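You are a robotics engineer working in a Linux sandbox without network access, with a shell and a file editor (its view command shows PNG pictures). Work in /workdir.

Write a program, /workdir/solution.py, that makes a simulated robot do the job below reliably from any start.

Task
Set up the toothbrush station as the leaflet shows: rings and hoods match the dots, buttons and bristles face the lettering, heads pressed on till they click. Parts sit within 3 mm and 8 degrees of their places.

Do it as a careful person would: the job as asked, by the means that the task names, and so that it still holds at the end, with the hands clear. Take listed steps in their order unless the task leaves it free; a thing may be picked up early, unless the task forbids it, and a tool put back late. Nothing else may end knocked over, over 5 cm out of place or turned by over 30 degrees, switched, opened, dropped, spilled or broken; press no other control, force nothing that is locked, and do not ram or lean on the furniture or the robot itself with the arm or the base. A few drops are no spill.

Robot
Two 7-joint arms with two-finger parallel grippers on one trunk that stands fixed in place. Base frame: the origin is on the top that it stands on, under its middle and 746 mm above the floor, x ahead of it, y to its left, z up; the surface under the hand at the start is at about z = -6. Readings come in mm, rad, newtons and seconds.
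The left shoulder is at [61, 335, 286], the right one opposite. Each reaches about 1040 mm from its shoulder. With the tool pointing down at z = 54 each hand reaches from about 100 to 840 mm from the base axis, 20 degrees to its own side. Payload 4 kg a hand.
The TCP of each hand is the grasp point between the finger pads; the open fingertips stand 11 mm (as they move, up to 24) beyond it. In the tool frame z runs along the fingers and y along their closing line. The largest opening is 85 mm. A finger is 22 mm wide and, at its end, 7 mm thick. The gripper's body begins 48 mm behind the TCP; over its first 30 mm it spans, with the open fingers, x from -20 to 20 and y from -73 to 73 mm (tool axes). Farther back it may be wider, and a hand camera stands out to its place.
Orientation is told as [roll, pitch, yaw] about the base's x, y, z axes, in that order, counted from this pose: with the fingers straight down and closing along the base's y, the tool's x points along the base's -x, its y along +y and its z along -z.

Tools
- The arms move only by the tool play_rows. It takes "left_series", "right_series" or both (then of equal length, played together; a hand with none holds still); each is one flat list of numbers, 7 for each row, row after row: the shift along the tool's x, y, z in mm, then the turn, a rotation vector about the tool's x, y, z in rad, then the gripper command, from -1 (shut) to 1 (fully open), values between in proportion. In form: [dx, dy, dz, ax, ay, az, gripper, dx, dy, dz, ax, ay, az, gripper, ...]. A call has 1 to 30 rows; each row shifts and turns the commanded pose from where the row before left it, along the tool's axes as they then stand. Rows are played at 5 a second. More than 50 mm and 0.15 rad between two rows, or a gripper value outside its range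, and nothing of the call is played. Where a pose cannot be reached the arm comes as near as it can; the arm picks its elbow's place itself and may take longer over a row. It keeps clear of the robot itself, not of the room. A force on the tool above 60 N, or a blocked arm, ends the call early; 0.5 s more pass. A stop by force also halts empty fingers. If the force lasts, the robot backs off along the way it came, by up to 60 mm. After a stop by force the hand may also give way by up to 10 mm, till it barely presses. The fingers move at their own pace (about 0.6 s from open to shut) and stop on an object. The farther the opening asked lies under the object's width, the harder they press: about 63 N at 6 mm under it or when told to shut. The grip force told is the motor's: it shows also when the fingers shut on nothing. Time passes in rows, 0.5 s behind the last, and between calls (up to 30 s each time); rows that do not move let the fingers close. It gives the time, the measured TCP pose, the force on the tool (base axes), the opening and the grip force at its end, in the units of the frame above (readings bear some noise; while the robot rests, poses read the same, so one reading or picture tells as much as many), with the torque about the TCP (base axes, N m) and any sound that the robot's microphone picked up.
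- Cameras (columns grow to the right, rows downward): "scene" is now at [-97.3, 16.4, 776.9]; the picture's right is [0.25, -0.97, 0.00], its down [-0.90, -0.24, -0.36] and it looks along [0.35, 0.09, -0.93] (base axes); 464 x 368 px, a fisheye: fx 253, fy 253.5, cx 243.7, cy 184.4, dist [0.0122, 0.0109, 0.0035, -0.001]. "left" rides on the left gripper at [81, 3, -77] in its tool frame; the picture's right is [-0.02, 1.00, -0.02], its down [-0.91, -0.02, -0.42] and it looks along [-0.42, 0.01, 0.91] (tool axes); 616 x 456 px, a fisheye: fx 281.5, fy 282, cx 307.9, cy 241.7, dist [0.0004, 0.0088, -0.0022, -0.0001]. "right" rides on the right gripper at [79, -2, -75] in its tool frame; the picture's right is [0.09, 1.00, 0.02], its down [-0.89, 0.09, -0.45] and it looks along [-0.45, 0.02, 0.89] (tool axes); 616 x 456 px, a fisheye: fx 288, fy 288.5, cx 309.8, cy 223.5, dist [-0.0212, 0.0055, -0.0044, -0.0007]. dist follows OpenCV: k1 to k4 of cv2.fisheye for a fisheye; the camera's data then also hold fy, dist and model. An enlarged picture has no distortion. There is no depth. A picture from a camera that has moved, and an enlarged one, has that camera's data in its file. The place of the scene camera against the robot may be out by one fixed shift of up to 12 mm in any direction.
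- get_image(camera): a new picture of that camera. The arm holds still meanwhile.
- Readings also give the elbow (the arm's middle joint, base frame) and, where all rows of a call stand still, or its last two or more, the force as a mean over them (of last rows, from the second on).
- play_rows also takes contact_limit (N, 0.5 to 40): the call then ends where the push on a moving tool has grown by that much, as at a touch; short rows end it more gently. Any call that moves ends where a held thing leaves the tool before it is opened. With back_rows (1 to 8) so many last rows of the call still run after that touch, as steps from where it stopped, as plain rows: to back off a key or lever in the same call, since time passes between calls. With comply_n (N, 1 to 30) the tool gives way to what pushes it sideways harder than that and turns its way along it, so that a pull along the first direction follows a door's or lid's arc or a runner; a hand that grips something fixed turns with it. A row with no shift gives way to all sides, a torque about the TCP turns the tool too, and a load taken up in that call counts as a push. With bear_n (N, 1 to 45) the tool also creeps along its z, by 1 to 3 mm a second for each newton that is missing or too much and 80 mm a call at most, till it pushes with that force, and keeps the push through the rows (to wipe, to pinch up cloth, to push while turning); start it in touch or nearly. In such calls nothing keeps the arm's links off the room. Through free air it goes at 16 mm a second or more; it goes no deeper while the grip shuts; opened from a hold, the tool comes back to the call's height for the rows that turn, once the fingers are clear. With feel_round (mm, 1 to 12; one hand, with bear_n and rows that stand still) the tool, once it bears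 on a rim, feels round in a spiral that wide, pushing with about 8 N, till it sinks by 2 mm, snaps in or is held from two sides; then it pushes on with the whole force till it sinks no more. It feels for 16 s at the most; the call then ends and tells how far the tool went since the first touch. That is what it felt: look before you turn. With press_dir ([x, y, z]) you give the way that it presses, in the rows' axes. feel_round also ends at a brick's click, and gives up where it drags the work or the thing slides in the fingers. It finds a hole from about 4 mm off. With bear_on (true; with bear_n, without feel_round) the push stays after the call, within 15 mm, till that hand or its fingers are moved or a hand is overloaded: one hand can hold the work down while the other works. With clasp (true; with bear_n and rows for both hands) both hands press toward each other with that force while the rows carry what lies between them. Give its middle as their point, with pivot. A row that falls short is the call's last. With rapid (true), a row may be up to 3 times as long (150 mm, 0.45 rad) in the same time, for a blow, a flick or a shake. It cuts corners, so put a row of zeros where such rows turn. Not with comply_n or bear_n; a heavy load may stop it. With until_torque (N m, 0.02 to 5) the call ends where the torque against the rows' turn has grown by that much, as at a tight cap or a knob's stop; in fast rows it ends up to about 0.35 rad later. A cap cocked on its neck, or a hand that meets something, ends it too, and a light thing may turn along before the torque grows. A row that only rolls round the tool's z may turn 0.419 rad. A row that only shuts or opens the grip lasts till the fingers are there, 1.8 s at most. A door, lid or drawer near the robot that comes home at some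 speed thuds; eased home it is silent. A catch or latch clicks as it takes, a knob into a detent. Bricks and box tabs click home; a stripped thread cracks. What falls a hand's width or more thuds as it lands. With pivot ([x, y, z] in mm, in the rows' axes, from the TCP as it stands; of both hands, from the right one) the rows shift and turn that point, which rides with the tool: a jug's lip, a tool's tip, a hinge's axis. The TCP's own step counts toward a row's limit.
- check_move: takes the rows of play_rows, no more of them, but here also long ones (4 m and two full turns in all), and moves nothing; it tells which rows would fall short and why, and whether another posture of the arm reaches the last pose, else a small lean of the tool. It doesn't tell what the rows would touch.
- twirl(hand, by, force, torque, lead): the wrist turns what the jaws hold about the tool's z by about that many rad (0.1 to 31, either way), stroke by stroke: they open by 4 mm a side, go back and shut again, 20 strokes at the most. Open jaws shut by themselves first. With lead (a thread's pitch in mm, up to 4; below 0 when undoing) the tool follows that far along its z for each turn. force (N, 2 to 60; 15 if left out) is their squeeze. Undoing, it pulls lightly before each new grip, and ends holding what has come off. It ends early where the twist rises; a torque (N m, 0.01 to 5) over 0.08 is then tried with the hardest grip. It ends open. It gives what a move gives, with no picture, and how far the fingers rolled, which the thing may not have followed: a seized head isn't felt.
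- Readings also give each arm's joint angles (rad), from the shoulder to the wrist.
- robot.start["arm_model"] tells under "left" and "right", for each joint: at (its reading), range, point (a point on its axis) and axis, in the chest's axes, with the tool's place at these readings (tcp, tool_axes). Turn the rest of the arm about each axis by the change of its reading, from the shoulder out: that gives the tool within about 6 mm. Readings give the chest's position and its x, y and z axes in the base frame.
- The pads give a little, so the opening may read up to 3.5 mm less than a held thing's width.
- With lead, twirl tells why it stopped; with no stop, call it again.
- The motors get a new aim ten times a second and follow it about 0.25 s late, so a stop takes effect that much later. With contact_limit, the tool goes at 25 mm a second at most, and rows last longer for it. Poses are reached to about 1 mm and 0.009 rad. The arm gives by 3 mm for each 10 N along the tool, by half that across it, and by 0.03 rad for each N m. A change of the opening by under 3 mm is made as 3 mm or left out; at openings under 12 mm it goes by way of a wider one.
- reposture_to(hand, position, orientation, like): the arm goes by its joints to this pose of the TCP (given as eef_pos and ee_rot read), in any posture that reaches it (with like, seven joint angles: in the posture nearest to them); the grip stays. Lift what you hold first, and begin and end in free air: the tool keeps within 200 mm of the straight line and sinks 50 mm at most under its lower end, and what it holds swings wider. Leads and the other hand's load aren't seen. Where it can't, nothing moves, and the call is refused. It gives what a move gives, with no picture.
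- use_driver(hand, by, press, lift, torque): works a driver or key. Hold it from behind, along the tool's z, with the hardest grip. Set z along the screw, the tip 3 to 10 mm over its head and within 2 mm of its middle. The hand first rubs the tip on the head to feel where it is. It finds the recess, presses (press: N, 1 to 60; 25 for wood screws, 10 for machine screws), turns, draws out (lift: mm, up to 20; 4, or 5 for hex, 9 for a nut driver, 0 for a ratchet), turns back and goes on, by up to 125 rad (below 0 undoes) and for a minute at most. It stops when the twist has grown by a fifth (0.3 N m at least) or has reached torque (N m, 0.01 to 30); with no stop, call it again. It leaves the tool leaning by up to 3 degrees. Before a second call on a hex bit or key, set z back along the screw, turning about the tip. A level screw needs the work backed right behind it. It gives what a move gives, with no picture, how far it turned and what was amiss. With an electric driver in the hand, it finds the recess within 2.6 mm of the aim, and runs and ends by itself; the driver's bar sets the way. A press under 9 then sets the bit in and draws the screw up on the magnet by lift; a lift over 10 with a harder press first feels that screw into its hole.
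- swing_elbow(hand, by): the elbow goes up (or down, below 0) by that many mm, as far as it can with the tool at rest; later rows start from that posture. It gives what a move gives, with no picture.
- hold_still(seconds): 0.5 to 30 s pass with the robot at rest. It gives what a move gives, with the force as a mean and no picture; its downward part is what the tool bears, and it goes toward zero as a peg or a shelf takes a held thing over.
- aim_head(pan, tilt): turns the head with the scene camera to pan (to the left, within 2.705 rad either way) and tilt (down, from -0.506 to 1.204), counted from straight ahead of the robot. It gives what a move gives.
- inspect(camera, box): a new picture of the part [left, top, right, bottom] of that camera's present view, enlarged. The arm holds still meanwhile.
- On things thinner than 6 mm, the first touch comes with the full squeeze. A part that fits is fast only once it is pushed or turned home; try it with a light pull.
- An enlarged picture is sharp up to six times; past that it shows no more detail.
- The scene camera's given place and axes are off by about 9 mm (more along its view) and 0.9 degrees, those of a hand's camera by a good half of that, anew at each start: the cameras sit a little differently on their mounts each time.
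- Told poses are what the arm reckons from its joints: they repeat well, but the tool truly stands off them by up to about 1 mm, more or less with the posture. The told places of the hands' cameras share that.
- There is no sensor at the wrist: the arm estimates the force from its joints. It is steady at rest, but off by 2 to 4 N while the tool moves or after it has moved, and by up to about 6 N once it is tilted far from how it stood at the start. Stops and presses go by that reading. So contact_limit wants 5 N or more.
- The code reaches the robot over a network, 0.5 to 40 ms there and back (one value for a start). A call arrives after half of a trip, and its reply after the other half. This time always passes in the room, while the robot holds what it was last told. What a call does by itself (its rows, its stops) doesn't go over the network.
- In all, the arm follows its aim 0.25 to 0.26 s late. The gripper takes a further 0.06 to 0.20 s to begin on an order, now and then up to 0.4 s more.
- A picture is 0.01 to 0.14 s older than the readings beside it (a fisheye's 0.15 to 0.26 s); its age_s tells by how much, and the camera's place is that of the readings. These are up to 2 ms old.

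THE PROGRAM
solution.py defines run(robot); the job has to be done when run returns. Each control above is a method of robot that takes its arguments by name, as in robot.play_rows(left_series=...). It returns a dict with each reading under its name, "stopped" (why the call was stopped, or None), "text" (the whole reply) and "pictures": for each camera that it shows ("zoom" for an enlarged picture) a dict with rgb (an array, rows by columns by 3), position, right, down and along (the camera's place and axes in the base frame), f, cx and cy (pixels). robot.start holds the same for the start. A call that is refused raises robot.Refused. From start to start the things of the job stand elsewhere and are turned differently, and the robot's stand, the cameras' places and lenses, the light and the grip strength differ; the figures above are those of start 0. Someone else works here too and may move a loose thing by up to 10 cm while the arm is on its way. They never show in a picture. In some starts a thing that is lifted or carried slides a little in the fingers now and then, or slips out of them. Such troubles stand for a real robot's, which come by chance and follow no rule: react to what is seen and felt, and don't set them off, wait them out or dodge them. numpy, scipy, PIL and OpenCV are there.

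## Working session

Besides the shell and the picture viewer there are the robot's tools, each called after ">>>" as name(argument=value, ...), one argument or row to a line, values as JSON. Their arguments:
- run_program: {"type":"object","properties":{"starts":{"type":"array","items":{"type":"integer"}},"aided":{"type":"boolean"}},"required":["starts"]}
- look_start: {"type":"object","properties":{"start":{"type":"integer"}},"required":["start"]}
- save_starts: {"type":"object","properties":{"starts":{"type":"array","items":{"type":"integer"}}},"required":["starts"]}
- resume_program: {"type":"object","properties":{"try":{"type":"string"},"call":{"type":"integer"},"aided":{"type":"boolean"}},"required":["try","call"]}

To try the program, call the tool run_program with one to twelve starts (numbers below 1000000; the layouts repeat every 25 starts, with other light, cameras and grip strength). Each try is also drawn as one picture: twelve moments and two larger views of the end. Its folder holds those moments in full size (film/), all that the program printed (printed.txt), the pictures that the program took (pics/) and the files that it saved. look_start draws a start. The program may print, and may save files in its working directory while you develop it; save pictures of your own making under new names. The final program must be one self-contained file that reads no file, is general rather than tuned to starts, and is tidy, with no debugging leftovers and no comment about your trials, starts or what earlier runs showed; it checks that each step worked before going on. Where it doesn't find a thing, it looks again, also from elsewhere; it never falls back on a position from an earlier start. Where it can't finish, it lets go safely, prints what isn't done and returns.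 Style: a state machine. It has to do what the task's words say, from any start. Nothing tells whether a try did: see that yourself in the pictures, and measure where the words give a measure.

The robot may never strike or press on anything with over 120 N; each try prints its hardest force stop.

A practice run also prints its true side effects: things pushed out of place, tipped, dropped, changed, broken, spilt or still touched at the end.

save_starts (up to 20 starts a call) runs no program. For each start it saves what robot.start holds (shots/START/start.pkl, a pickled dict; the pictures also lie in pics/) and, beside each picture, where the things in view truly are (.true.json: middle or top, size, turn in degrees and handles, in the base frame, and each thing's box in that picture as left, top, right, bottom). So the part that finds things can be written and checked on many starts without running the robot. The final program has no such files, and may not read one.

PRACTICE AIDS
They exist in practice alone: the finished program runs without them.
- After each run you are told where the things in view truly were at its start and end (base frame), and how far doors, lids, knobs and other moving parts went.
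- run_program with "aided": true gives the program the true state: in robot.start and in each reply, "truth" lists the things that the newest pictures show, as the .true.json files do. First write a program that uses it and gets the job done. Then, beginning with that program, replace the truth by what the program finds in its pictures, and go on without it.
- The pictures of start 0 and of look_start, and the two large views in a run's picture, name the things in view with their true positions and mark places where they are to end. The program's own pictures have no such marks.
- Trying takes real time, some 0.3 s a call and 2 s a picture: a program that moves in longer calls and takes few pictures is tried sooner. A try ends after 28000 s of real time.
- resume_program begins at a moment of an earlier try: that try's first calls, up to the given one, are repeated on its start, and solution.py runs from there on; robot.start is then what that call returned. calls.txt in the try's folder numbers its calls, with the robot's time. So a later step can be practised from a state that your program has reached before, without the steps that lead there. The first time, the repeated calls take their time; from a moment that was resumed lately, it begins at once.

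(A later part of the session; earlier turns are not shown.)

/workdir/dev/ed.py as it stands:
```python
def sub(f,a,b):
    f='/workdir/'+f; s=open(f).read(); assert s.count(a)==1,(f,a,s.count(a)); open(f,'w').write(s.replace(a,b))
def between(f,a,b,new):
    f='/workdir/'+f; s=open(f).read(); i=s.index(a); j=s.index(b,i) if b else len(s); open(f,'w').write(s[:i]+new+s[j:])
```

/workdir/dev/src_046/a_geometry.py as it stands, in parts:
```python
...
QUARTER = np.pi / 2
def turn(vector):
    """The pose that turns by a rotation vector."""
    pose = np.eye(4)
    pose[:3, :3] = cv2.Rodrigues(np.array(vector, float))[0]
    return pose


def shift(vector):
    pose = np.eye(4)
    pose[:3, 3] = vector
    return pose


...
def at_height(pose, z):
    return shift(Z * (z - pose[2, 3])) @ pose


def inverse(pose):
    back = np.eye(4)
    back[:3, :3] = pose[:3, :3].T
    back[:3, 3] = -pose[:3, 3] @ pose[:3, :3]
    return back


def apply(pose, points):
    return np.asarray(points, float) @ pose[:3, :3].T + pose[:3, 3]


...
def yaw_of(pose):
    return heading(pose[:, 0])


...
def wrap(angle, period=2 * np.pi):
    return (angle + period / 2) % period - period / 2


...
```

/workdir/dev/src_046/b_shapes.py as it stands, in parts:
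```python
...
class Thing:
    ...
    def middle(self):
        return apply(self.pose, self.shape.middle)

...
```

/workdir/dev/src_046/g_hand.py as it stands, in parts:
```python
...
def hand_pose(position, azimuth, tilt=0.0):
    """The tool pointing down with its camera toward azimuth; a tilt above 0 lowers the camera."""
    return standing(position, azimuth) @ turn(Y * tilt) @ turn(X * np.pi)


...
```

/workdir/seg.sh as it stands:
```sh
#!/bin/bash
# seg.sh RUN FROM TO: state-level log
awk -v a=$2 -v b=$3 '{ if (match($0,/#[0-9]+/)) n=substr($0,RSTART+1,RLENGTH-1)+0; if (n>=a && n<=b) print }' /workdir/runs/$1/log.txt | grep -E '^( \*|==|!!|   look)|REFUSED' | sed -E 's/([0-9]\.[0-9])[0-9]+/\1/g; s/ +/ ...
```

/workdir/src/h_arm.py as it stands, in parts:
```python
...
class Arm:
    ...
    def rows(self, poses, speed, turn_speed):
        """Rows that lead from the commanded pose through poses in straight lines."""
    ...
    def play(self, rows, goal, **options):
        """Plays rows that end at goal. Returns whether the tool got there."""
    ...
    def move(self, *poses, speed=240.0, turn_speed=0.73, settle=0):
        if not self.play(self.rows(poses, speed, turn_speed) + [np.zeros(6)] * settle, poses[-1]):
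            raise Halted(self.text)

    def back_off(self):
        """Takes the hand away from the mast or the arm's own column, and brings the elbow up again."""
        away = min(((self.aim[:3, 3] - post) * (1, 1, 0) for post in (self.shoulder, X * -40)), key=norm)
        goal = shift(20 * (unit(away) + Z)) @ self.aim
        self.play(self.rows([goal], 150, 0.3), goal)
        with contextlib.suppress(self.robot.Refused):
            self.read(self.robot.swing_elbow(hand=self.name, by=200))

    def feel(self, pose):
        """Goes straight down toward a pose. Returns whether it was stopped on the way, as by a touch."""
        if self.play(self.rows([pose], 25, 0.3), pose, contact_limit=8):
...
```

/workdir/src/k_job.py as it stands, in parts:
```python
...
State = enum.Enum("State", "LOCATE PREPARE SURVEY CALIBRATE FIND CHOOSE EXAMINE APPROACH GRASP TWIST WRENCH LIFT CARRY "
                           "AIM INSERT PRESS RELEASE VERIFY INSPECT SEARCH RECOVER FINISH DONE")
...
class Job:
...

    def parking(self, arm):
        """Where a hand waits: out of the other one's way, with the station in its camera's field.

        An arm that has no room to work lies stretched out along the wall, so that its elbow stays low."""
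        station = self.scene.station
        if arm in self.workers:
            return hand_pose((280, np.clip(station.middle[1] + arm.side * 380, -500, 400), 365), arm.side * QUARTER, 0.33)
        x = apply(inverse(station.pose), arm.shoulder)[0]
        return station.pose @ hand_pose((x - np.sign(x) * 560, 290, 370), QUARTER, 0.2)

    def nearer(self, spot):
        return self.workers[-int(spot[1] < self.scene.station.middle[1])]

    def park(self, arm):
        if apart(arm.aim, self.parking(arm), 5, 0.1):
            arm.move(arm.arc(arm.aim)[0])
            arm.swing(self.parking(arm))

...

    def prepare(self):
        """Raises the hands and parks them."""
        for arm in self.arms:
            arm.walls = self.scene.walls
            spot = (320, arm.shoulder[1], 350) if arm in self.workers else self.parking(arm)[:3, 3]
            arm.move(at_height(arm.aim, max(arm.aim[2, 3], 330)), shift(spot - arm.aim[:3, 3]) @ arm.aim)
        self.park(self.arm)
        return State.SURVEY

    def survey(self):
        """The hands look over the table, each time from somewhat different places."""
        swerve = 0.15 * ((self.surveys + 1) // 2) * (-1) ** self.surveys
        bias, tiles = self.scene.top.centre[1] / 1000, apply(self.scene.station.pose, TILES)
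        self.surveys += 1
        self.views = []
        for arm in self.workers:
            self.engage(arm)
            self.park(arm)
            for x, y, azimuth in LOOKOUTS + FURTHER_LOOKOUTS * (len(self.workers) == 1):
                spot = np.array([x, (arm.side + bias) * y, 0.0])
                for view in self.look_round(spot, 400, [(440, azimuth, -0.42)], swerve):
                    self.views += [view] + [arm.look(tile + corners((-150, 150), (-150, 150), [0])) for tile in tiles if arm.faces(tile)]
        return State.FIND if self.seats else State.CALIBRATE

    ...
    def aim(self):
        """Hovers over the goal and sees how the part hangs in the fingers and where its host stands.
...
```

```bash
cd /workdir && cat src/i_plan.py; cat dev/hook.py
```

```text
# ---------------------------------------------------------------- choosing a grasp

TILTS = (0.0, -0.25, 0.25, -0.5, 0.5, -0.65, 0.65, -0.8, 0.8, -2.35, 2.35)
SPARE_TILTS = tuple(side * tilt for tilt in (1.05, 1.3, QUARTER, 1.85, 2.1, 2.6, 2.9) for side in (-1, 1)) + (np.pi,)
CANTS = (-0.2, 0.2, -0.35, 0.35)
ROOM_TO_LEAN = 170  # how near to a wall the wrist may lean

# The tool's azimuth in a part's frame (None: whichever is level), the width between the pads, the point between them.
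# roll turns the grip about the part's x.
Grip = collections.namedtuple("Grip", "azimuth width point cost roll", defaults=[0])
GRIPS = {
    "timer": [Grip(0, 24, (0, 0, 65), 0)],
    "beaker": [Grip(0, 53.5, (0, 0, 66), 0)],
    "ring": [Grip(0, 21.4, (0, 0, 4.4), 0)],
    "tray": [Grip(0, 31.6, (x, 0, 36), abs(x) / 10) for x in (0, -30, 30)],
    "hood": [Grip(0, 22.5, (0, 0, 17), 0), Grip(QUARTER, 19.3, (0, 0, 17), 0)],
    "handle": [Grip(quarters * QUARTER, (29, 26)[quarters % 2] - narrowing, (0, 0, z), cost + (1.5, 0)[quarters % 2])
               for z, narrowing, cost in ((105, 0, 0), (119, 0.8, 1.5), (129, 2.2, 3)) for quarters in range(4)],
    "head": [Grip(side * QUARTER, 11.5, (0, 0, 63), 0) for side in (-1, 1)],
    "rack": [Grip(0, 60, (x, 0, 15), 0) for x in (-98, 98)],
}
# Grips that do for setting a part down elsewhere, though not for seating it.
SPARE_GRIPS = {
    "timer": [Grip(0, 24, (0, 0, 7), 1)],
    "ring": [Grip(azimuth, 8.8, (0, 0, 4.4), 2, QUARTER) for azimuth in (0, np.pi)],
    "hood": [Grip(azimuth, 29, (0, 0, 14.5), 2, QUARTER) for azimuth in (0, np.pi)],
    "beaker": [Grip(0, 48, (0, 0, 16), 1)],
    "tray": [Grip(azimuth, width, (47, 0, 17), 1, roll) for azimuth in (0, np.pi) for width, roll in ((31, 0), (34, QUARTER))],
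    "handle": [Grip(quarters * QUARTER, (29, 26)[quarters % 2], (0, 0, z), 2) for z in (25, 65) for quarters in range(4)],
    "head": [Grip(0, 15.5, (0, -4.6, 63), 3), Grip(np.pi, 15.5, (0, -4.6, 63), 3), Grip(None, 11.8, (0, 0, 27), 6)],
}

# pose is the tool's in the part's frame.
Grasp = collections.namedtuple("Grasp", "cost pose width spare")
# spin turns the part's frame into the one that the grasp is counted from.
Hold = collections.namedtuple("Hold", "cost spin opening")
NO_HOLD = Hold(np.inf, None, None)


class Move(collections.namedtuple("Move", "cost arm part spin grasp goal width opening brace", defaults=[None])):
    """How a part gets to a goal pose. grasp is the tool's pose in the part's frame, turned by spin.

    brace is a Move by which the other hand holds something still meanwhile."""

    @property
    def pick(self):
        return self.part.pose @ self.spin @ self.grasp

    @property
    def clearance(self):
        """How far above the pick the open fingers are clear of the part."""
        return self.part.top + 8 - lowest_point(self.pick, self.opening)


def centred(held, grasp):
    """A part's pose in the tool's frame once the pads have squared it and brought it to their middle."""
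    planned = inverse(grasp)
    return shift((held - planned)[:3, 3] * (1, 0, 1)) @ planned


class Prism:
    """The upright block with rounded corners that holds some points and all below them.

    berth is the room to be left round it for being known only roughly."""

    def __init__(self, points, berth=0.0):
        flat = points[:, :2].astype(np.float32)
        centre, size, angle = cv2.minAreaRect(flat)
        spare = max(size[0] * size[1] - cv2.contourArea(cv2.convexHull(flat)), 0)
        self.centre = np.array(centre)
        self.axes = turn(Z * np.radians(angle))[:2, :2]
        self.corner = min(np.sqrt(spare / (4 - np.pi)), min(size) / 2)
        self.core = np.array(size) / 2 - self.corner
        self.top = points[:, 2].max()
        self.berth = berth
        self.bounds = [*(flat.min(0) - berth - 18).tolist(), *(points.max(0) + berth + (18, 18, 7)).tolist()]

    def beside(self, points):
        offsets = np.abs((points[..., :2] - self.centre) @ self.axes) - self.core
        return norm(np.maximum(offsets, 0)) + np.minimum(offsets.max(-1), 0) - self.corner - self.berth

    def gap(self, points):
        """The least room between the block and points; heights are known well and count double."""
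        above = 2 * (points[:, 2] - self.top) - self.berth
        low = above < 30
        return np.maximum(self.beside(points[low]), above[low]).min(initial=30.0)


def crowding(points, prisms):
    """The cost of coming so near to things; infinite at a touch."""
    (near, right, bottom), (far, left, _) = points.min(0).tolist(), points.max(0).tolist()
    cost = 0.0
    for prism in prisms:
        low_x, low_y, high_x, high_y, high_z = prism.bounds
        if low_x < far and low_y < left and near < high_x and right < high_y and bottom < high_z:
            gap = prism.gap(points)
            if gap < 1.5:
                return np.inf
            cost += (max(14 - gap, 0) / 7) ** 2
    return cost


def route(arm, goal, body, prisms, least, via=()):
    """Poses from above the tool to above a goal, just so high that body (tool frame) passes over all things."""
    poses = arm.arc(goal)
    if len(via):
        knots = np.vstack([arm.aim[:3, 3], via, goal[:3, 3]])[:, :2]
        ways = np.r_[0, np.cumsum(norm(np.diff(knots, axis=0)))]
        poses = arm.arc(goal, ways[-1] / 35)
        for pose, way in zip(poses, np.linspace(0, ways[-1], len(poses))):
            pose[:2, 3] = [np.interp(way, ways, column) for column in knots.T]
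    heights = []
    for pose in poses:
        points = apply(pose, body)
        rise = least - points[:, 2].min()
        for prism in prisms:
            rise = max(rise, prism.top + 22 - points[prism.beside(points) < 35, 2].min(initial=np.inf))
        while rise < 0 and arm.posture(shift(Z * rise) @ pose) is None:
            rise += 15
        heights.append(pose[2, 3] + rise)
    heights[0], heights[-1] = max(heights[0], arm.aim[2, 3]), max(heights[-1], goal[2, 3])
    steps = np.arange(len(poses))
    heights = (heights - 50 * np.abs(steps - steps[:, None])).max(1)
    return [at_height(pose, z) for pose, z in zip(poses, heights)]


def strain(arm, pose):
    """The cost of an arm's posture at a pose, to which it comes straight down; infinite out of reach."""
    overhead = None if arm.posture(pose) is None else arm.overhead(pose)
    if overhead is None:
        return np.inf
    above = [at_height(pose, min(pose[2, 3] + rise, 290)) for rise in (50, 110)]
    postures = [arm.posture(between) for between in (pose, *above, overhead)]
    if any(posture is None for posture in postures):
        return np.inf
    _, _, _, bend, twist, _, roll = np.array(postures).T
    tcp, wrist = pose[:3, 3], arm.wrist(pose) + arm.shoulder
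    if np.ptp(roll) > 2 or any(wall.beside(wrist) < min(ROOM_TO_LEAN, wall.beside(tcp) - 40) for wall in arm.walls):
        return np.inf
    lean = np.pi - lean_of(pose)
    return (np.interp(bend.max(), (2.3, 2.42, 2.5), (0, 0.5, 3)) + 2 * max(0.9 - bend.min(), 0) + 2 * max(np.abs(roll).max() - 2.2, 0)
            + max(np.abs(twist).max() - 1.0, 0) + norm(arm.wrist(pose)) / 500 + 0.2 * abs(roll[0])
            + 1.5 * lean + 0.5 * (lean > 0.1) + 20 * max(lean - 0.85, 0)
            + 6 * sum(not apart(pose, failed, 30, 0.4) for failed in arm.failed))


def grasps_of(part, spare):
    """The ways to hold a part that keep it clear of the palm; with spare also those that can't seat it."""
    skin = np.vstack([solid.skin(8) for solid in part.shape.solids])
    level = heading(part.pose[2, :3])
    found = []
    for grip in GRIPS[part.kind] + SPARE_GRIPS.get(part.kind, []) * spare:
        if grip.point[2] > 125 and lean_of(part.pose) > 0.6:
            continue  # a lying handle would slip out of a grip on its tapered end
        width = grip.width * part.scale
        azimuths = (level, level + np.pi) if grip.azimuth is None else (grip.azimuth,)
        for azimuth, tilt in itertools.product(azimuths, TILTS + SPARE_TILTS * spare):
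            pose = (shift(np.array(grip.point) * part.scale) @ turn(X * grip.roll) @ hand_pose((0, 0, 0), azimuth, tilt)
                    @ shift(Z * (11 - tip_reach(width))))
            if not PALM.holds(apply(inverse(pose), skin)).any():
                found.append(Grasp(grip.cost, pose, width, grip not in GRIPS[part.kind] or tilt not in TILTS))
    return found


def overreach(pose, width, part):
    """How far the tool has to be raised from a pose so that the fingers, open or shut, stay above a part's foot."""
    return max(part.bottom + 2 - min(lowest_point(pose, width + room) for room in (0, 20)), 0)


def raised(grasp, part):
    """A grasp drawn up just so far that the fingers don't reach under the part."""
    return grasp._replace(pose=shift(part.pose[2, :3] * overreach(part.pose @ grasp.pose, grasp.width, part)) @ grasp.pose)


@functools.lru_cache(None)
def spins(kind):
    return np.array([turn(Z * 2 * np.pi * index / SYMMETRY[kind]) for index in range(SYMMETRY[kind])])


def best_hold(arm, part, grasp, prisms):
    """How an arm can best shut or open its hand on a part with a grasp."""
    turns = spins(part.kind)
    poses = part.pose @ turns @ grasp.pose
    options = []
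    for index in np.flatnonzero((np.abs(poses[:, 2, 1]) < 0.36) & (poses[:, 2, 2] < -0.55)):
        lack = overreach(poses[index], grasp.width, part)
        pose = shift(Z * lack) @ poses[index]
        if lack < 14:
            options.append((strain(arm, pose) + 15 * abs(pose[2, 1]), turns[index], pose))
    best = NO_HOLD
    for cost, spin, pose in sorted(options, key=lambda option: option[0]):
        if cost >= best.cost:
            break
        sight = np.linspace(part.middle, (pose @ arm.mount)[:3, 3] + Z * 20, 24)[3:]
        cost += min(crowding(sight, prisms), 30 / part.shape.radius)
        for room, extra in ((14, 0), (7, 0.7)):
            opening = round(grasp.width + room + 20 * abs(pose[2, 1]))
            total = cost + extra + crowding(apply(pose, hand_skin(opening)), prisms)
            best = Hold(total, spin, opening) if total < best.cost else best
    return best


def plan_move(part, goals, obstacles, stops=(), seating=True):
    """The first Move of the cheapest sequence that brings a part to one of the goals, or None.

    On its way the part may be set down at stops. obstacles holds the prisms for each arm."""
    poses = [*goals, *stops]
    spare = bool(stops) or not seating
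    grasps = grasps_of(part, spare)
    off_centre = [grasp._replace(pose=grasp.pose @ shift(X * x), spare=True) for grasp in grasps for x in (-6, 6)]
    canted = [Grasp(grasp.cost, grasp.pose @ shift(Z * 11) @ turn(X * cant) @ shift(Z * -11), grasp.width + 8 * abs(cant), True)
              for grasp in grasps for cant in CANTS]
    for some in (grasps, off_centre, canted)[:3 if spare else 1]:
        ways = [(arm, grasp, best_hold(arm, part, grasp, obstacles[arm])) for arm in obstacles for grasp in some]
        ways = [(arm, grasp, pick) for arm, grasp, pick in ways if pick.cost < np.inf]
        if ways:
            break
    else:
        return None
    ways += [(arm, grasp, NO_HOLD) for arm in obstacles for grasp in grasps
             if stops and not any(arm is way[0] and grasp is way[1] for way in ways)]
    holds = [[NO_HOLD if seating and grasp.spare and index < len(goals) else best_hold(arm, part.at(pose), grasp, obstacles[arm])
              for arm, grasp, _ in ways] for index, pose in enumerate(poses)]
    costs = np.array([[hold.cost for hold in row] for row in holds])
    efforts = np.array([5 + grasp.cost for _, grasp, _ in ways])
    onward = np.where(np.arange(len(poses)) < len(goals), 0, np.inf)[:, None]
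    for _ in range(3):
        onward = np.minimum(onward, (costs + efforts + (costs + onward).min(0)).min(1, keepdims=True))
    spots = np.array(poses)[:, None, :3, 3]
    way = norm(spots - part.middle) + seating * norm(spots - spots[0])
    totals = efforts + [pick.cost for *_, pick in ways] + way / 200 + costs + onward
    if totals.min() == np.inf:
        return None
    where, which = np.unravel_index(totals.argmin(), totals.shape)
    arm, grasp, pick = ways[which]
    goal = poses[where] @ holds[where][which].spin
    grasp = raised(raised(grasp, part.at(part.pose @ pick.spin)), part.at(goal))
    return Move(totals.min(), arm, part, pick.spin, grasp.pose, goal, grasp.width, pick.opening)


def rock(arm, foot, axis, cycles, twist=0.0, rise=0.0, swivel=0.0):
    """Rocks a held handle about an axis through its foot while turning it, raising it or swivelling it to and fro."""
    arm.move(*(shift(foot + Z * rise * share) @ turn(axis * 0.06 * np.sin(2 * np.pi * cycles * share))
               @ turn(Z * (twist * share + swivel * np.sin(6 * np.pi * share))) @ shift(-foot) @ arm.aim
               for share in np.linspace(0, 1, 8 * cycles + 1)))


def untwist(handle, rack):
    """The turn that frees a handle, which jams in its socket unless it stands about square; 0 if it is free."""
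    askew = wrap(yaw_of(handle.pose) - yaw_of(rack.pose), np.pi)
    askew, play = (askew, 0.25) if abs(askew) < 1 else (wrap(askew, QUARTER), 0.07)
    return -askew - 0.04 * np.sign(askew) if abs(askew) > play else 0.0
import pickle,time
_LOG=open('log.txt','w'); _N=[0,0]
np.set_printoptions(precision=2,suppress=True,linewidth=200)
def log(*a): print(*a,file=_LOG,flush=True)
class Spy:
    def __init__(s,robot):
        s._r=robot; s.start=robot.start; s.Refused=robot.Refused; s.truth=robot.start.get('truth')
    def __getattr__(s,k):
        f=getattr(s._r,k)
        def g(**kw):
            try: r=f(**kw)
            except s.Refused as e:
                log('   REFUSED',k,e); raise
            _N[0]+=1; s.last=r
            if r.get('pictures'): s.truth=r.get('truth')
            if k=='inspect' and kw['camera']=='scene': pickle.dump(r['pictures']['zoom'],open('s%04d.pkl'%_N[0],'wb'))
            h=kw.get('hand') or ('left' if 'left_series' in kw else 'right')
            ex=[l for l in r['text'].split('\n') if l and not l.startswith(('t:','left_','right_','chest','head pan','left joints','right joints'))]
            if h+'_eef_pos' in r:
                o={a:b for a,b in kw.items() if 'series' not in a and a not in('position','orientation','like','hand')}
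                log('   #%d %.1f'%(_N[0],r['t']),k[:4],len(kw.get(h+'_series',[]))//7,o or '',h[0],r[h+'_eef_pos'],r[h+'_ee_rot'],'F',r[h+'_ft_force'],'Tz',r[h+'_ft_torque'][2],'o',r[h+'_opening'],r[h+'_gripper_force'],'q',np.round(r[h+'_joint angles'],1).tolist(),r['stopped'] or '',ex or '')
            elif k=='check_move' and 'every row' not in r['text']: log('   #%d'%_N[0],r['text'][:400])
            return r
        return g
_look=Arm.look
def _spy_look(self,points):
    v=_look(self,points); r=self.robot.last; c=dict(r['pictures']['zoom']); v.number=_N[0]
    c['rgb']=cv2.imencode('.png',c['rgb'])[1]
    pickle.dump(dict(cam=c,hand=self.name,pose=self.pose,opening=self.opening,truth=r.get('truth'),correction=self.camera.correction,bias=self.camera.bias,white=self.camera.white,tag=getattr(self,'tag','')),open('v%04d.pkl'%_N[0],'wb'))
    log('   look #%d'%_N[0],getattr(self,'tag',''))
    return v
Arm.look=_spy_look
def _ps(P): return '(%.1f %.1f %.1f | %.1f° lean %.1f°)'%(*P[:3,3],np.degrees(yaw_of(P)),np.degrees(lean_of(P)))
_J=[None]
def _vs(th):
    c=[t for t in (_J[0].robot.truth or []) if t['name'].endswith(str(th))]
    if not c: return ''
    t=min(c,key=lambda t:norm(th.middle-t['centre']))
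    if norm(th.middle-t['centre'])>20 and th.kind in('head','handle','beaker'): return ''
    return ' TRUTH-err %s %.1f° tilt %s'%(np.round(th.middle-t['centre'],1),np.degrees(wrap(yaw_of(th.pose)-np.radians(t['yaw']),2*np.pi/SYMMETRY[th.kind]))*(SYMMETRY[th.kind]<3),t['tilt'])
def _wrap(name):
    f=getattr(Job,name)
    def g(self):
        _J[0]=self
        for a in self.arms: a.tag=name.upper()+(' '+self.move.part.kind if self.move else '')
        log('>>',name.upper(),'#%d'%_N[0]); t=time.process_time()
        K=self.scene.things() if self.scene else []; U=self.unexamined() if self.scene else []; H=self.held; P=None if H is None else self.place; I=[(s,s.part) for s in self.seats if s.part and not s.inspected]
        try: r=f(self)
        except Exception as e: log('!! EXC',name,'#%d'%_N[0],type(e).__name__,[l for l in str(e).split('\n') if not l.startswith(('t:','left_','right_','chest','head pan','left joints','right joints'))]); raise
        m=self.move
        try:
          if name in('find','search'):
              for th in self.scene.things() if self.scene else ():
                  if th not in K: log(' =' if self.surveys==1 and name=='find' else '!! found' if th in self.scene.parts else ' =',th,_ps(th.pose),np.round(th.scale,3) if th not in self.scene.parts else '',_vs(th))
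              for kind,colour in self.missing() if self.scene else ():
                  log('!! missing',kind,colour,[(t['centre'],t['tilt']) for t in self.robot.truth or [] if t['name'].endswith((colour+' ' if colour else '')+kind) and all(norm(p.middle-t['centre'])>10 for p in self.scene.parts)])
          if name=='locate' and self.scene: log(' = located',_ps(self.scene.station.pose),self.scene.station.scale,[a.name for a in self.workers])
          if name=='choose' and r.name in('APPROACH','WRENCH'): log('==','#%d'%_N[0],m.part,'' if self.seat else 'WRENCH !!' if m.brace else 'TWIST' if self.scene.rack_of(m.part.at(m.goal)) else 'DETOUR !!',m.arm.name,'cost %.1f'%m.cost,'tilt %.2f %.2f'%(np.pi-lean_of(m.pick),np.pi-lean_of(m.goal@m.grasp)),'w %.1f'%m.width,m.opening,'grasp',m.grasp[:3,3],_ps(m.part.pose),'cpu %.1f'%(time.process_time()-t))
          if name=='examine': log(' * examine',[(_ps(p.pose),_vs(p)) for p in U[:1]],'rack',_ps(self.scene.props['rack'].pose) if 'rack' in self.scene.props else '')
          if name=='aim':
              D=self.held; log(' * aim',m.part,'foot',(D-H)[:3,3],'rot',np.degrees(rotvec(D@inverse(H))),_AG[0],_vs(m.part),'goal',(self.goal-m.goal)[:3,3])
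          if name in('insert','press'): log(' *',name,m.part,(m.arm.pose-P)[:3,3],r.name,'clicks',m.arm.clicks)
          if name=='inspect':
              for s,p in I:
                  G=s.goal(self.scene.station); log(' * inspect',p,'OK' if s.part else 'BAD !!',p.middle-p.at(G).middle,'%.1f° lean %.1f°'%(np.degrees(wrap(yaw_of(p.pose)-yaw_of(G),2*np.pi/SYMMETRY[p.kind])),np.degrees(lean_of(p.pose))),getattr(p,'ag',0),_vs(p))
          if r.name in('SEARCH','RECOVER','SURVEY') and name!='prepare' or (name,r.name) in(('verify','INSPECT'),('insert','AIM'),('approach','CHOOSE')): log('!!',name,'->',r.name,'#%d'%_N[0],m and m.part,[str(p) for p in self.lost])
          if name in('choose','aim','press','inspect','search','recover'):
              R=self.robot; self.robot=None
              for a in self.arms: a.robot=None
              try: open('job%04d_%s.pkl'%(_N[0],r.name),'wb').write(_dumps(self))
              finally:
                  self.robot=R
                  for a in self.arms: a.robot=R
        except Exception:
          import traceback; log('!! HOOK',traceback.format_exc())
        return r
    setattr(Job,name,g)
import io
class _P(pickle.Pickler):
    def persistent_id(s,o):
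        if isinstance(o,type) and globals().get(o.__name__) is o: return o.__name__
class _U(pickle.Unpickler):
    def persistent_load(s,n): return globals()[n]
def _dumps(o): b=io.BytesIO(); _P(b).dump(o); return b.getvalue()
if 'Job' in globals():
    for _s in State:
        if hasattr(Job,_s.name.lower()): _wrap(_s.name.lower())
    _fr=Scene.find_rack
    def _fr2(self,*a):
        o=self.props.get('rack'); _fr(self,*a); n=self.props.get('rack'); log(' * rack',n and _ps(n.pose),'SAME' if n is o else '')
    Scene.find_rack=_fr2
    _track=Scene.track
    def _tr(self,th,*a,**k):
        P=th.pose; r=_track(self,th,*a,**k); log(' * track',th,r,(th.pose-P)[:3,3],'%.1f°'%np.degrees(wrap(yaw_of(th.pose)-yaw_of(P))),_AG[0],_vs(th)); return r
    Scene.track=_tr
if 'run' in globals(): run2=run
def run(robot):
    robot=Spy(robot); t0=time.time()
    try: run2(robot)
    except Exception:
        import traceback; print(traceback.format_exc()[-300:]); log(traceback.format_exc())
    log('wall',time.time()-t0,'cpu',time.process_time())
def fix_old(j):
    if j.scene and not hasattr(j,'workers'):
        j.workers=j.arms; s=j.scene; s.walls=[]
        c=s.top.centre if hasattr(s,'top') else None
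        y=yaw_of(s.station.pose)
        s.lay_top(s.station.pose@shift(Y*60) if c is None else standing((*c,s.table),y+wrap(heading(s.top.axes[:,0])-y,QUARTER)))
        for a in j.arms: a.walls=s.walls
def load_job(robot,path):
    j=_U(open('/workdir/runs/'+path,'rb')).load(); j.robot=robot; fix_old(j)
    for a in j.arms: a.robot=robot; a.read(robot.start); a.aim=a.pose if norm((a.aim-a.pose)[:3,3])>14 else a.aim
    _N[0]=int(path.split('job')[-1][:4])
    return j
_play=Arm.play
def _pl(self,rows,goal,**o):
    r=_play(self,rows,goal,**o)
    if norm(np.array(rows).ravel())>0: log('     err',self.name[0],self.tag.replace(' ','_'),len(rows),'feel' if o else 'move',int(r),*np.round((self.pose-goal)[:3,3],1),*np.round(rotvec(self.pose@inverse(goal))*1000))
    return r
Arm.play=_pl
_AG=[0]; _ag=agreement
def agreement(th,*a,**k):
    r=_ag(th,*a,**k); _AG[0]=th.ag=np.array(r); return r
```

```bash
cd /workdir/dev && python - <<'E'
from ed import *
between('src/k_job.py','    def parking(self, arm):','    def nearer(','''    def parking(self, arm):
        """Where a hand waits: out of the other one's way, with the station in its camera's field."""
        y = np.clip(self.scene.station.middle[1] + arm.side * 380, -500, 400)
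        return hand_pose((280, y, 365), arm.side * QUARTER, 0.33) if arm in self.workers else arm.aim

    def stow(self, arm):
        """Stretches an arm out along the wall for good, so that its elbow stays low, and turns its camera to the station."""
        station = self.scene.station
        x = apply(inverse(station.pose), arm.shoulder)[0]
        goal = station.pose @ hand_pose((x - np.sign(x) * 560, 290, 370), QUARTER, 0.2)
        arm.move(shift((goal - arm.aim)[:3, 3]) @ arm.aim)
        arm.raise_elbow()
        roll = wrap(arm.joints[6] + yaw_of(inverse(arm.aim) @ goal)) - arm.joints[6]
        arm.move(*(arm.aim @ turn(Z * roll * share) for share in (1 / 3, 2 / 3)), goal)

''')
between('src/k_job.py','    def prepare(self):','    def survey(','''    def prepare(self):
        """Raises the hands and parks them."""
        for arm in self.arms:
            arm.walls = self.scene.walls
            arm.move(at_height(arm.aim, max(arm.aim[2, 3], 330)))
            if arm in self.workers:
                arm.move(shift((320, arm.shoulder[1], 350) - arm.aim[:3, 3]) @ arm.aim)
            else:
                self.stow(arm)
        self.park(self.arm)
        return State.SURVEY

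''')
sub('src/h_arm.py','''        self.play(self.rows([goal], 150, 0.3), goal)
        with contextlib.suppress(self.robot.Refused):
''','''        self.play(self.rows([goal], 150, 0.3), goal)
        self.raise_elbow()

    def raise_elbow(self):
        with contextlib.suppress(self.robot.Refused):
''')
sub('dev/hook.py',"r['stopped'] or '',ex or '')","r['stopped'] or '',ex or '',('E',r[h+'_elbow']) if _N[0]<20 else '')")
E
cd /workdir && cat build.py && python build.py dev/hook.py && rm -f log.txt
```

```text
import glob,sys
parts=[open(f).read().rstrip('\n') for f in sorted(glob.glob('/workdir/src/*.py'))+sys.argv[1:]]
open('/workdir/solution.py','w').write('\n\n\n'.join(parts)+'\n')
import runpy
assert callable(runpy.run_path('/workdir/solution.py')['run'])
```

>>> run_program(
  starts=[48,37],
  aided=true,
)

```text
start 48: the program ran to its end; ended at 2179 s after 1316 calls; force stops 0; side effects: none; picture: runs/054_start48/film.png
truly, at the start (base frame, mm): toothbrush handle middle [846.0, 253.0, 80.0], turned -21.0 degrees; red hood middle [372.0, 184.0, 10.0], turned 121.0 degrees; toothbrush handle middle [792.0, 246.0, 82.0], turned -25.0 degrees; yellow ring middle [479.0, 210.0, 0.0], turned -115.0 degrees; yellow hood middle [159.0, -110.0, 10.0], turned 65.0 degrees; toothbrush handle middle [737.0, 240.0, 80.0], turned -51.0 degrees; green ring middle [252.0, 298.0, 0.0], turned -172.0 degrees; green hood middle [265.0, 225.0, 10.0], turned -144.0 degrees; toothbrush handle middle [683.0, 234.0, 80.0], turned 1.0 degrees; blue ring middle [125.0, 112.0, 10.0], turned 74.0 degrees; blue hood middle [70.0, 130.0, 10.0], turned 30.0 degrees; rinsing beaker middle [668.0, -21.0, 34.0], turned 113.0 degrees; rinsing beaker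 middle [786.0, 125.0, 34.0], turned 56.0 degrees; floss tray middle [240.0, -99.0, 12.0], turned 103.0 degrees; sand timer middle [847.0, -4.0, 31.0], turned 109.0 degrees; brush head middle [293.0, 23.0, 44.0], turned 161.0 degrees
truly, at the end (base frame, mm): toothbrush handle middle [501.0, 58.0, 86.0], turned -177.0 degrees; red ring middle [599.0, 61.0, 137.0], turned 124.0 degrees; red hood middle [600.0, 66.0, 207.0], turned -178.0 degrees; toothbrush handle middle [551.0, 60.0, 86.0], turned -178.0 degrees; yellow ring middle [550.0, 60.0, 137.0], turned 144.0 degrees; yellow hood middle [551.0, 64.0, 207.0], turned -179.0 degrees; toothbrush handle middle [598.0, 61.0, 86.0], turned 180.0 degrees; green ring middle [501.0, 58.0, 137.0], turned -125.0 degrees; green hood middle [501.0, 63.0, 207.0], turned -178.0 degrees; toothbrush handle middle [452.0, 57.0, 86.0], turned -177.0 degrees; blue ring middle [452.0, 57.0, 137.0], turned 121.0 degrees; blue hood middle [453.0, 61.0, 207.0], turned 2.0 degrees; rinsing beaker middle [394.0, 81.0, 45.0], turned 100.0 degrees; rinsing beaker middle [658.0, 90.0, 45.0], turned 43.0 degrees; floss tray middle [553.0, 123.0, 24.0], turned -178.0 degrees; sand timer middle [452.0, 120.0, 42.0], turned 24.0 degrees
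The toothbrush station is set up.

start 37: the program ran to its end; ended at 1729 s after 1153 calls; force stops 0; side effects: none; picture: runs/054_start37/film.png
truly, at the start (base frame, mm): toothbrush handle middle [230.0, 492.0, 83.0], turned 90.0 degrees; red ring middle [568.0, -167.0, -2.0], turned 98.0 degrees; red hood middle [165.0, 16.0, 8.0], turned 50.0 degrees; toothbrush handle middle [250.0, 437.0, 83.0], turned 55.0 degrees; yellow ring middle [223.0, -312.0, -2.0], turned -38.0 degrees; yellow hood middle [488.0, -165.0, 8.0], turned 105.0 degrees; toothbrush handle middle [270.0, 383.0, 83.0], turned -63.0 degrees; green ring middle [176.0, -321.0, -2.0], turned -63.0 degrees; green hood middle [175.0, -222.0, 8.0], turned -167.0 degrees; toothbrush handle middle [290.0, 328.0, 83.0], turned 53.0 degrees; blue ring middle [409.0, 43.0, -2.0], turned 127.0 degrees; blue hood middle [155.0, -64.0, 8.0], turned -99.0 degrees; rinsing beaker middle [406.0, 374.0, 34.0], turned 20.0 degrees; rinsing beaker middle [503.0, 476.0, 34.0], turned 159.0 degrees; floss tray middle [518.0, -253.0, 11.0], turned -60.0 degrees; sand timer middle [137.0, 430.0, 31.0], turned -119.0 degrees
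truly, at the end (base frame, mm): toothbrush handle middle [329.0, 104.0, 89.0], turned -94.0 degrees; red ring middle [332.0, 156.0, 143.0], turned 124.0 degrees; red hood middle [328.0, 155.0, 217.0], turned 86.0 degrees; toothbrush handle middle [332.0, 156.0, 89.0], turned -94.0 degrees; yellow ring middle [329.0, 104.0, 143.0], turned -98.0 degrees; yellow hood middle [325.0, 105.0, 217.0], turned 86.0 degrees; toothbrush handle middle [323.0, 0.0, 89.0], turned -94.0 degrees; green ring middle [325.0, 52.0, 143.0], turned -141.0 degrees; green hood middle [322.0, 53.0, 217.0], turned -94.0 degrees; toothbrush handle middle [326.0, 52.0, 89.0], turned -94.0 degrees; blue ring middle [323.0, 0.0, 143.0], turned 133.0 degrees; blue hood middle [318.0, -1.0, 217.0], turned -94.0 degrees; rinsing beaker middle [289.0, -59.0, 46.0], turned -59.0 degrees; rinsing beaker middle [307.0, 221.0, 46.0], turned 126.0 degrees; floss tray middle [262.0, 115.0, 23.0], turned 86.0 degrees; sand timer middle [255.0, 9.0, 43.0], turned 147.0 degrees
The toothbrush station is set up.
```

```bash
cd /workdir && cp -r src dev/src_054 && python rep.py 054 6000; head -30 runs/054_start48/log.txt | cut -c1-230 | grep -v err; grep -c leant runs/054_start*/log.txt
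```

```text
## 054_start37
DET#142 timer l19; wall 1510 cpu 134
## 054_start48
SLIP carry#129; found timer (866 161 6 | -36/90) ERR [ 2 0 -0] 0 tilt 90; choose>SEARCH#162; found timer (822 104 11 | 141/93) ERR [ 2 -0 2] -0 tilt 90; choose>SEARCH#165; found timer (822 104 6 | 143/90) ERR [ 2 -0 -0] 0 tilt 90; approach>CHOOSE#188; DET#206 timer l33
SLIP carry#236; found timer (417 267 6 | -160/90) ERR [ 2 0 -0] 0 tilt 90
SLIP carry#424; found handle (522 219 10 | -94/90) t 90; DET#492 handle l26; DET#563 handle l23; DET#634 handle l32; DET#681 handle l24; approach>SEARCH#685; found yellow ring (453 160 -5 | 0/0) ERR [ 2 -0 -0] 0 tilt 0; DET#700 handle l24; BAD handle[ 0 -0 0] 5/1
SLIP carry#969; found head (286 -97 3 | -112/92); DET#1018 head l41; DET#1038 head l25
SLIP carry#1050; found head (536 221 3 | -165/92); DET#1066 head l25; EXC release #1121 Halted []; BAD head[-1 1 6] -1/1; EXC release #1155 Halted []; BAD head[-1 0 5 ] 0/1; EXC release #1188 Halted []; BAD head[-1 0 5] 1/1; verify>INSPECT#1223; wall 1954 cpu 338
>> LOCATE #0
   #1 1.3 aim_ 0 {'pan': 0.0, 'tilt': 1.05} r [498.4, -334.7, 244.3] [0.002, 0.0, 0.0] F [-0.2, 0.2, 0.1] Tz 0.0 o 85.2 0.0 q [-2.4, -1.0, -1.4, 1.6, -1.0, 1.7, -2.2]   ('E', [312.9, -84.1, 514.0])
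 = located (505.1 80.1 -4.5 | -178.4° lean 0.0°) 0.9736985616138543 ['left']
>> PREPARE #8
   #9 2.7 play 2  l [497.8, 375.3, 330.1] [0.002, -0.005, 0.0] F [0.6, 0.4, -0.4] Tz -0.06 o 85.2 0.1 q [0.7, 0.5, 1.3, 1.4, -0.5, 1.6, -2.5]   ('E', [236.0, 198.0, 645.2])
   #10 4.3 play 4  l [320.1, 329.6, 349.8] [0.002, -0.009, 0.0] F [0.3, 0.9, 0.2] Tz -0.08 o 85.2 0.0 q [1.6, 0.5, 2.2, 1.9, -0.4, 1.6, -2.5]   ('E', [64.9, 141.0, 662.0])
   #11 5.3 play 2  r [498.5, -334.9, 330.8] [0.0, 0.0, 0.0] F [-0.8, 0.6, -1.4] Tz -0.07 o 85.2 0.0 q [-2.4, -0.8, -1.4, 1.4, -0.8, 1.8, -2.3]   ('E', [288.9, -113.2, 564.9])
   #12 6.6 play 4  r [616.7, -207.3, 365.1] [-0.005, 0.005, -0.002] F [0.7, -2.3, -1.7] Tz 0.11 o 85.2 0.1 q [-2.6, -0.9, -1.6, 0.7, -1.1, 2.0, -2.9]   ('E', [341.9, -144.1, 538.1])
   #13 8.5 swin 0 {'by': 200} r [616.6, -207.1, 365.7] [0.0, 0.0, 0.0] F [1.0, 1.6, -0.1] Tz 0.07 o 85.2 0.0 q [-2.7, -0.8, -2.2, 0.7, -0.6, 1.9, -3.0]  ['right hand out of reach, approached as far as the arm can: row 1'] ('E', [3
   #14 11.6 play 12  r [616.7, -207.0, 365.5] [-0.004, -0.199, 1.597] F [0.7, 0.2, -1.0] Tz 0.09 o 85.2 0.0 q [-2.8, -0.7, -2.5, 0.8, -0.6, 1.8, -1.5]   ('E', [309.9, -235.9, 611.9])
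   #15 12.3 play 1  l [320.1, 329.8, 329.8] [0.0, -0.003, 0.002] F [-1.6, 0.8, 0.8] Tz -0.09 o 85.2 0.2 q [1.6, 0.5, 2.2, 1.9, -0.4, 1.5, -2.5]   ('E', [70.1, 139.0, 661.0])
   #16 18.7 repo 0  l [279.9, 400.3, 364.9] [0.002, -0.328, -1.571] F [0.2, 0.1, 0.8] Tz -0.12 o 85.2 0.0 q [-0.5, -0.1, 0.1, 1.8, -0.3, 1.6, -0.9]   ('E', [28.1, 317.0, 705.0])
>> SURVEY #16
   #17 19.5 play 1  l [279.9, 399.7, 329.9] [-0.002, -0.332, -1.571] F [0.3, -0.1, 1.0] Tz -0.06 o 85.2 0.1 q [-0.5, -0.1, 0.1, 1.9, -0.3, 1.5, -0.9]   ('E', [36.1, 322.0, 706.0])
   #18 20.2 play 1  l [279.7, 399.8, 334.7] [0.001, -0.328, -1.571] F [0.6, 0.6, -0.2] Tz -0.18 o 85.2 0.2 q [-0.5, -0.1, 0.1, 1.9, -0.3, 1.5, -0.9]   ('E', [32.9, 320.0, 706.0])
   #19 24.0 repo 0  l [156.4, 413.4, 333.7] [0.0, 0.422, -1.569] F [-0.7, 1.4, 0.5] Tz -0.29 o 85.2 0.1 q [0.3, -0.5, -0.0, 2.2, 0.4, 1.6, -2.0]   ('E', [-132.0, 405.9, 652.9])
   #20 25.0 play 2  l [156.5, 413.3, 333.7] [-0.002, 0.422, -1.569] F [-0.7, 1.8, 0.4] Tz -0.3 o 85.2 0.0 q [0.3, -0.5, -0.0, 2.2, 0.4, 1.6, -2.0]   
   look #21 SURVEY
   look #22 SURVEY
   look #23 SURVEY
   look #24 SURVEY
   #25 26.4 play 1  l [156.8, 413.5, 329.8] [-0.002, 0.422, -1.569] F [-1.3, 2.3, 1.6] Tz -0.31 o 85.2 0.1 q [0.2, -0.5, -0.1, 2.2, 0.4, 1.6, -1.9]   
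runs/054_start37/log.txt:0
runs/054_start48/log.txt:0
```

```bash
cd /workdir && ./seg.sh 054_start48 1082 1125 210 | grep -v "err \|look" | head -70
```

```text
#1084  * track head True [0.2 0.2 0.1] -1.7° [0.9 0.9] 
== #1084 head left cost 9.3 tilt 0.0 0.0 w 11.3 25 grasp [-0. 0. 75.3] (492.2 280.2 -5.1 | -91.7° lean 0.1°) cpu 0.1
#1086  * track head True [0.5 0.3 0.0] -2.7° [0.8 0.9 ] 
#1088  * track head True [ 0.1 -0.0 0.1] 0.2° [0.8 0.9] 
#1096 #1097  * aim head foot [-0.0 -0.0 -0.3] rot [-0.7 0.7 -0.1] [0.8 0.6] goal [-0.4 1.2 0.0]
 * insert head [ 0.5 1.2 14.8] PRESS clicks 0
 * press head [ 2.2 -1.0 6.0] RELEASE clicks 0
!! EXC release #1121 Halted []
#1125 
```

```bash
cd /workdir && grep "^==" runs/054_start48/log.txt | cut -c1-170; grep "^==" runs/054_start37/log.txt | grep -i "handle" | cut -c1-170
```

```text
== #118 timer  left cost 14.3 tilt 0.80 0.80 w 23.6 38 grasp [-9.33  0.   73.07] (849.2 -5.5 -5.1 | 0.0° lean 0.0°) cpu 1.3
== #137 tray  left cost 12.1 tilt 0.25 0.25 w 31.1 45 grasp [-3.09  0.   47.56] (240.7 -100.1 -7.1 | 103.1° lean 0.0°) cpu 0.5
== #168 beaker  left cost 11.0 tilt 0.25 0.25 w 52.7 67 grasp [-2.36  0.   74.25] (669.3 -22.0 -5.2 | 0.0° lean 0.0°) cpu 1.2
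== #186 beaker  left cost 10.7 tilt 0.50 0.50 w 52.7 67 grasp [-4.58  0.   73.37] (788.9 124.7 -5.2 | 0.0° lean 0.0°) cpu 0.8
== #188 beaker  left cost 10.7 tilt 0.50 0.50 w 52.7 67 grasp [-4.58  0.   73.37] (783.7 132.7 -5.1 | 0.0° lean 0.0°) cpu 0.8
== #206 timer DETOUR !! left cost 33.2 tilt 0.79 0.73 w 26.4 43 grasp [-14.73   4.46  55.34] (822.7 104.6 6.9 | 143.1° lean 90.0°) cpu 7.0
== #226 timer  left cost 14.1 tilt 0.78 0.80 w 23.6 40 grasp [-14.74   0.61  73.06] (424.7 267.4 6.9 | -156.9° lean 90.1°) cpu 0.1
== #254 timer  left cost 14.0 tilt 0.78 0.80 w 23.6 40 grasp [-14.75   0.61  73.07] (417.7 267.4 6.6 | -160.7° lean 90.0°) cpu 0.2
== #293 handle TWIST left cost 18.1 tilt 0.50 0.50 w 26.4 40 grasp [ -6.16   0.   138.31] (848.9 253.1 0.7 | -21.8° lean 0.0°) cpu 0.4
== #325 handle TWIST left cost 12.7 tilt 0.25 0.25 w 24.8 39 grasp [ -0.    -3.2  129.73] (736.4 245.6 0.8 | -52.8° lean 0.0°) cpu 0.3
== #368 handle TWIST left cost 16.0 tilt 0.50 0.50 w 26.4 40 grasp [ -6.16   0.   138.31] (791.9 249.2 1.0 | -25.1° lean 0.0°) cpu 0.3
== #409 handle  left cost 11.4 tilt 0.25 0.25 w 25.6 40 grasp [ -0.    -3.19 115.89] (735.9 246.5 0.7 | -86.7° lean 0.0°) cpu 0.7
== #467 handle  left cost 10.3 tilt 0.00 0.00 w 25.6 40 grasp [ -0.    0.  116.3] (681.6 236.2 0.8 | 1.2° lean 0.0°) cpu 0.7
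== #492 handle DETOUR !! left cost 26.5 tilt 0.50 0.50 w 28.6 43 grasp [ -6.09   0.   114.54] (848.6 255.7 0.7 | 11.4° lean 0.0°) cpu 9.9
== #544 handle  left cost 10.4 tilt 0.00 0.00 w 28.6 43 grasp [ -0.   -0.  116.1] (489.6 321.0 -5.3 | -62.4° lean 0.1°) cpu 0.7
== #563 handle DETOUR !! left cost 23.6 tilt 0.50 0.50 w 28.6 43 grasp [ -6.09   0.   114.54] (791.7 249.3 1.0 | 9.9° lean 0.0°) cpu 8.8
== #615 handle  left cost 10.5 tilt 0.00 0.00 w 28.6 43 grasp [ -0.   -0.  116.1] (488.6 319.8 -5.3 | -60.1° lean 0.1°) cpu 0.5
== #634 handle DETOUR !! left cost 32.7 tilt 0.01 0.01 w 28.6 43 grasp [ 12.87  -0.   103.4 ] (522.8 219.3 8.5 | 86.0° lean 90.0°) cpu 31.8
== #681 handle DETOUR !! left cost 24.3 tilt 0.77 0.80 w 28.6 43 grasp [ 11.4   -0.02 112.25] (411.6 221.3 8.5 | 4.5° lean 90.0°) cpu 28.3
== #700 handle DETOUR !! left cost 24.4 tilt 0.77 0.80 w 28.6 43 grasp [ 11.4   -0.02 112.25] (411.6 221.3 8.5 | 4.5° lean 90.0°) cpu 27.4
== #744 handle  left cost 11.8 tilt 0.00 0.00 w 28.6 43 grasp [ -0.   -0.  116.1] (490.1 302.0 -5.2 | -39.9° lean 0.1°) cpu 0.4
== #788 handle  left cost 10.8 tilt 0.02 0.00 w 28.6 43 grasp [ -0.   -0.  116.1] (602.5 58.7 6.9 | -172.7° lean 1.0°) cpu 0.3
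== #808 blue ring  left cost 13.4 tilt 0.25 0.25 w 21.1 35 grasp [ 3.25  0.   27.23] (126.4 111.3 4.8 | 0.0° lean 0.0°) cpu 0.5
== #826 green ring  left cost 12.7 tilt 0.25 0.25 w 21.1 35 grasp [ 3.25  0.   27.23] (254.2 297.7 -5.2 | 0.0° lean 0.0°) cpu 0.3
== #846 yellow ring  left cost 13.9 tilt 0.00 0.00 w 21.1 35 grasp [ 0.    0.   26.12] (453.1 160.4 -5.2 | 0.0° lean 0.0°) cpu 0.7
== #864 red ring  left cost 14.1 tilt 0.25 0.25 w 21.1 35 grasp [ 3.25  0.   27.23] (63.5 -128.4 -5.2 | 0.0° lean 0.0°) cpu 0.4
== #889 head  left cost 8.2 tilt 0.00 0.00 w 11.3 25 grasp [-0.    0.   75.34] (293.3 20.8 5.0 | 162.6° lean 0.0°) cpu 0.4
== #922 head  left cost 9.0 tilt 0.00 0.00 w 11.3 25 grasp [-0.    0.   75.34] (209.8 52.5 4.9 | 164.9° lean 0.0°) cpu 0.2
== #959 head  left cost 9.1 tilt 0.00 0.00 w 11.3 25 grasp [-0.    0.   75.34] (169.7 37.2 4.8 | -167.7° lean 0.0°) cpu 0.1
== #982 head  left cost 9.3 tilt 0.00 0.00 w 11.3 25 grasp [-0.    0.   75.34] (123.3 34.5 4.8 | 178.1° lean 0.0°) cpu 0.1
== #1018 head DETOUR !! left cost 41.8 tilt 0.04 0.04 w 11.6 26 grasp [19.08  1.52 26.38] (286.1 -97.3 3.2 | -112.3° lean 92.1°) cpu 12.5
== #1038 head DETOUR !! left cost 25.5 tilt 0.81 0.80 w 15.3 31 grasp [19.87 -3.71 70.94] (495.2 242.2 3.3 | 161.2° lean 92.0°) cpu 12.6
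== #1066 head DETOUR !! left cost 25.5 tilt 0.81 0.80 w 15.3 31 grasp [-19.99  -3.7   70.91] (536.3 221.4 3.3 | -165.7° lean 92.1°) cpu 11.9
== #1084 head  left cost 9.3 tilt 0.00 0.00 w 11.3 25 grasp [-0.    0.   75.34] (492.2 280.2 -5.1 | -91.7° lean 0.1°) cpu 0.1
== #1128 head  left cost 10.1 tilt 0.03 0.00 w 11.3 26 grasp [ 0.    0.   75.34] (601.2 60.2 148.2 | -179.7° lean 1.8°) cpu 0.1
== #1161 head  left cost 10.9 tilt 0.51 0.50 w 11.3 26 grasp [ 0.   -6.38 73.71] (601.0 59.6 147.0 | -178.0° lean 1.0°) cpu 0.1
== #1194 head  left cost 10.9 tilt 0.51 0.50 w 11.3 26 grasp [-0.   -6.38 73.71] (600.8 59.4 146.9 | -176.8° lean 1.1°) cpu 0.1
== #1230 blue hood  left cost 13.7 tilt 0.25 0.25 w 19.0 33 grasp [-0.    3.26 29.52] (71.5 129.8 -4.2 | 30.2° lean 0.0°) cpu 0.1
== #1248 green hood  left cost 11.1 tilt 0.25 0.25 w 22.2 36 grasp [ 3.23  0.   29.41] (267.0 224.9 -5.0 | 35.7° lean 0.0°) cpu 0.1
== #1268 yellow hood  left cost 10.6 tilt 0.00 0.00 w 19.0 33 grasp [-0.    0.   29.93] (159.5 -111.2 -4.1 | -112.7° lean 0.0°) cpu 0.1
== #1287 red hood  left cost 9.3 tilt 0.00 0.00 w 22.2 36 grasp [ 0.    0.   29.81] (373.4 184.5 -5.2 | 120.9° lean 0.0°) cpu 0.1
== #274 handle TWIST left cost 9.9 tilt 0.00 0.00 w 30.1 44 grasp [  0.     0.   121.68] (229.7 492.3 -0.8 | 90.9° lean 0.0°) cpu 1.2
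== #326 handle TWIST left cost 12.7 tilt 0.00 0.00 w 29.3 43 grasp [  0.    0.  136.3] (250.2 437.7 -0.8 | 55.6° lean 0.0°) cpu 0.5
== #380 handle TWIST left cost 13.1 tilt 0.00 0.00 w 24.7 39 grasp [  0.    -0.   146.99] (249.9 437.8 -0.9 | 57.3° lean 0.0°) cpu 1.1
== #480 handle TWIST left cost 11.1 tilt 0.00 0.00 w 29.3 43 grasp [  0.    0.  136.3] (300.2 331.9 -0.8 | 59.0° lean 0.0°) cpu 0.5
== #541 handle TWIST left cost 10.8 tilt 0.00 0.00 w 26.2 40 grasp [  0.    -0.   136.52] (300.0 332.0 -0.9 | 60.8° lean 0.0°) cpu 1.1
== #663 handle  left cost 12.8 tilt 0.25 0.25 w 30.1 44 grasp [  3.11   0.   121.29] (267.1 384.6 -0.8 | -54.2° lean 0.0°) cpu 1.3
== #688 handle TWIST left cost 9.3 tilt 0.00 0.00 w 27.0 41 grasp [ -0.     0.   121.91] (299.6 332.2 -0.9 | 61.1° lean 0.0°) cpu 0.9
== #759 handle  left cost 10.4 tilt 0.00 0.00 w 30.1 44 grasp [  0.     0.   121.68] (299.5 332.3 -1.0 | 27.1° lean 0.0°) cpu 0.9
== #784 handle  left cost 12.9 tilt 0.25 0.25 w 30.1 44 grasp [  3.11   0.   121.29] (207.0 482.8 -0.9 | 122.2° lean 0.0°) cpu 0.6
== #810 handle  left cost 12.9 tilt 0.65 0.65 w 30.1 44 grasp [ -7.61  -0.   119.12] (235.3 432.6 -1.0 | 119.3° lean 0.0°) cpu 0.4
```

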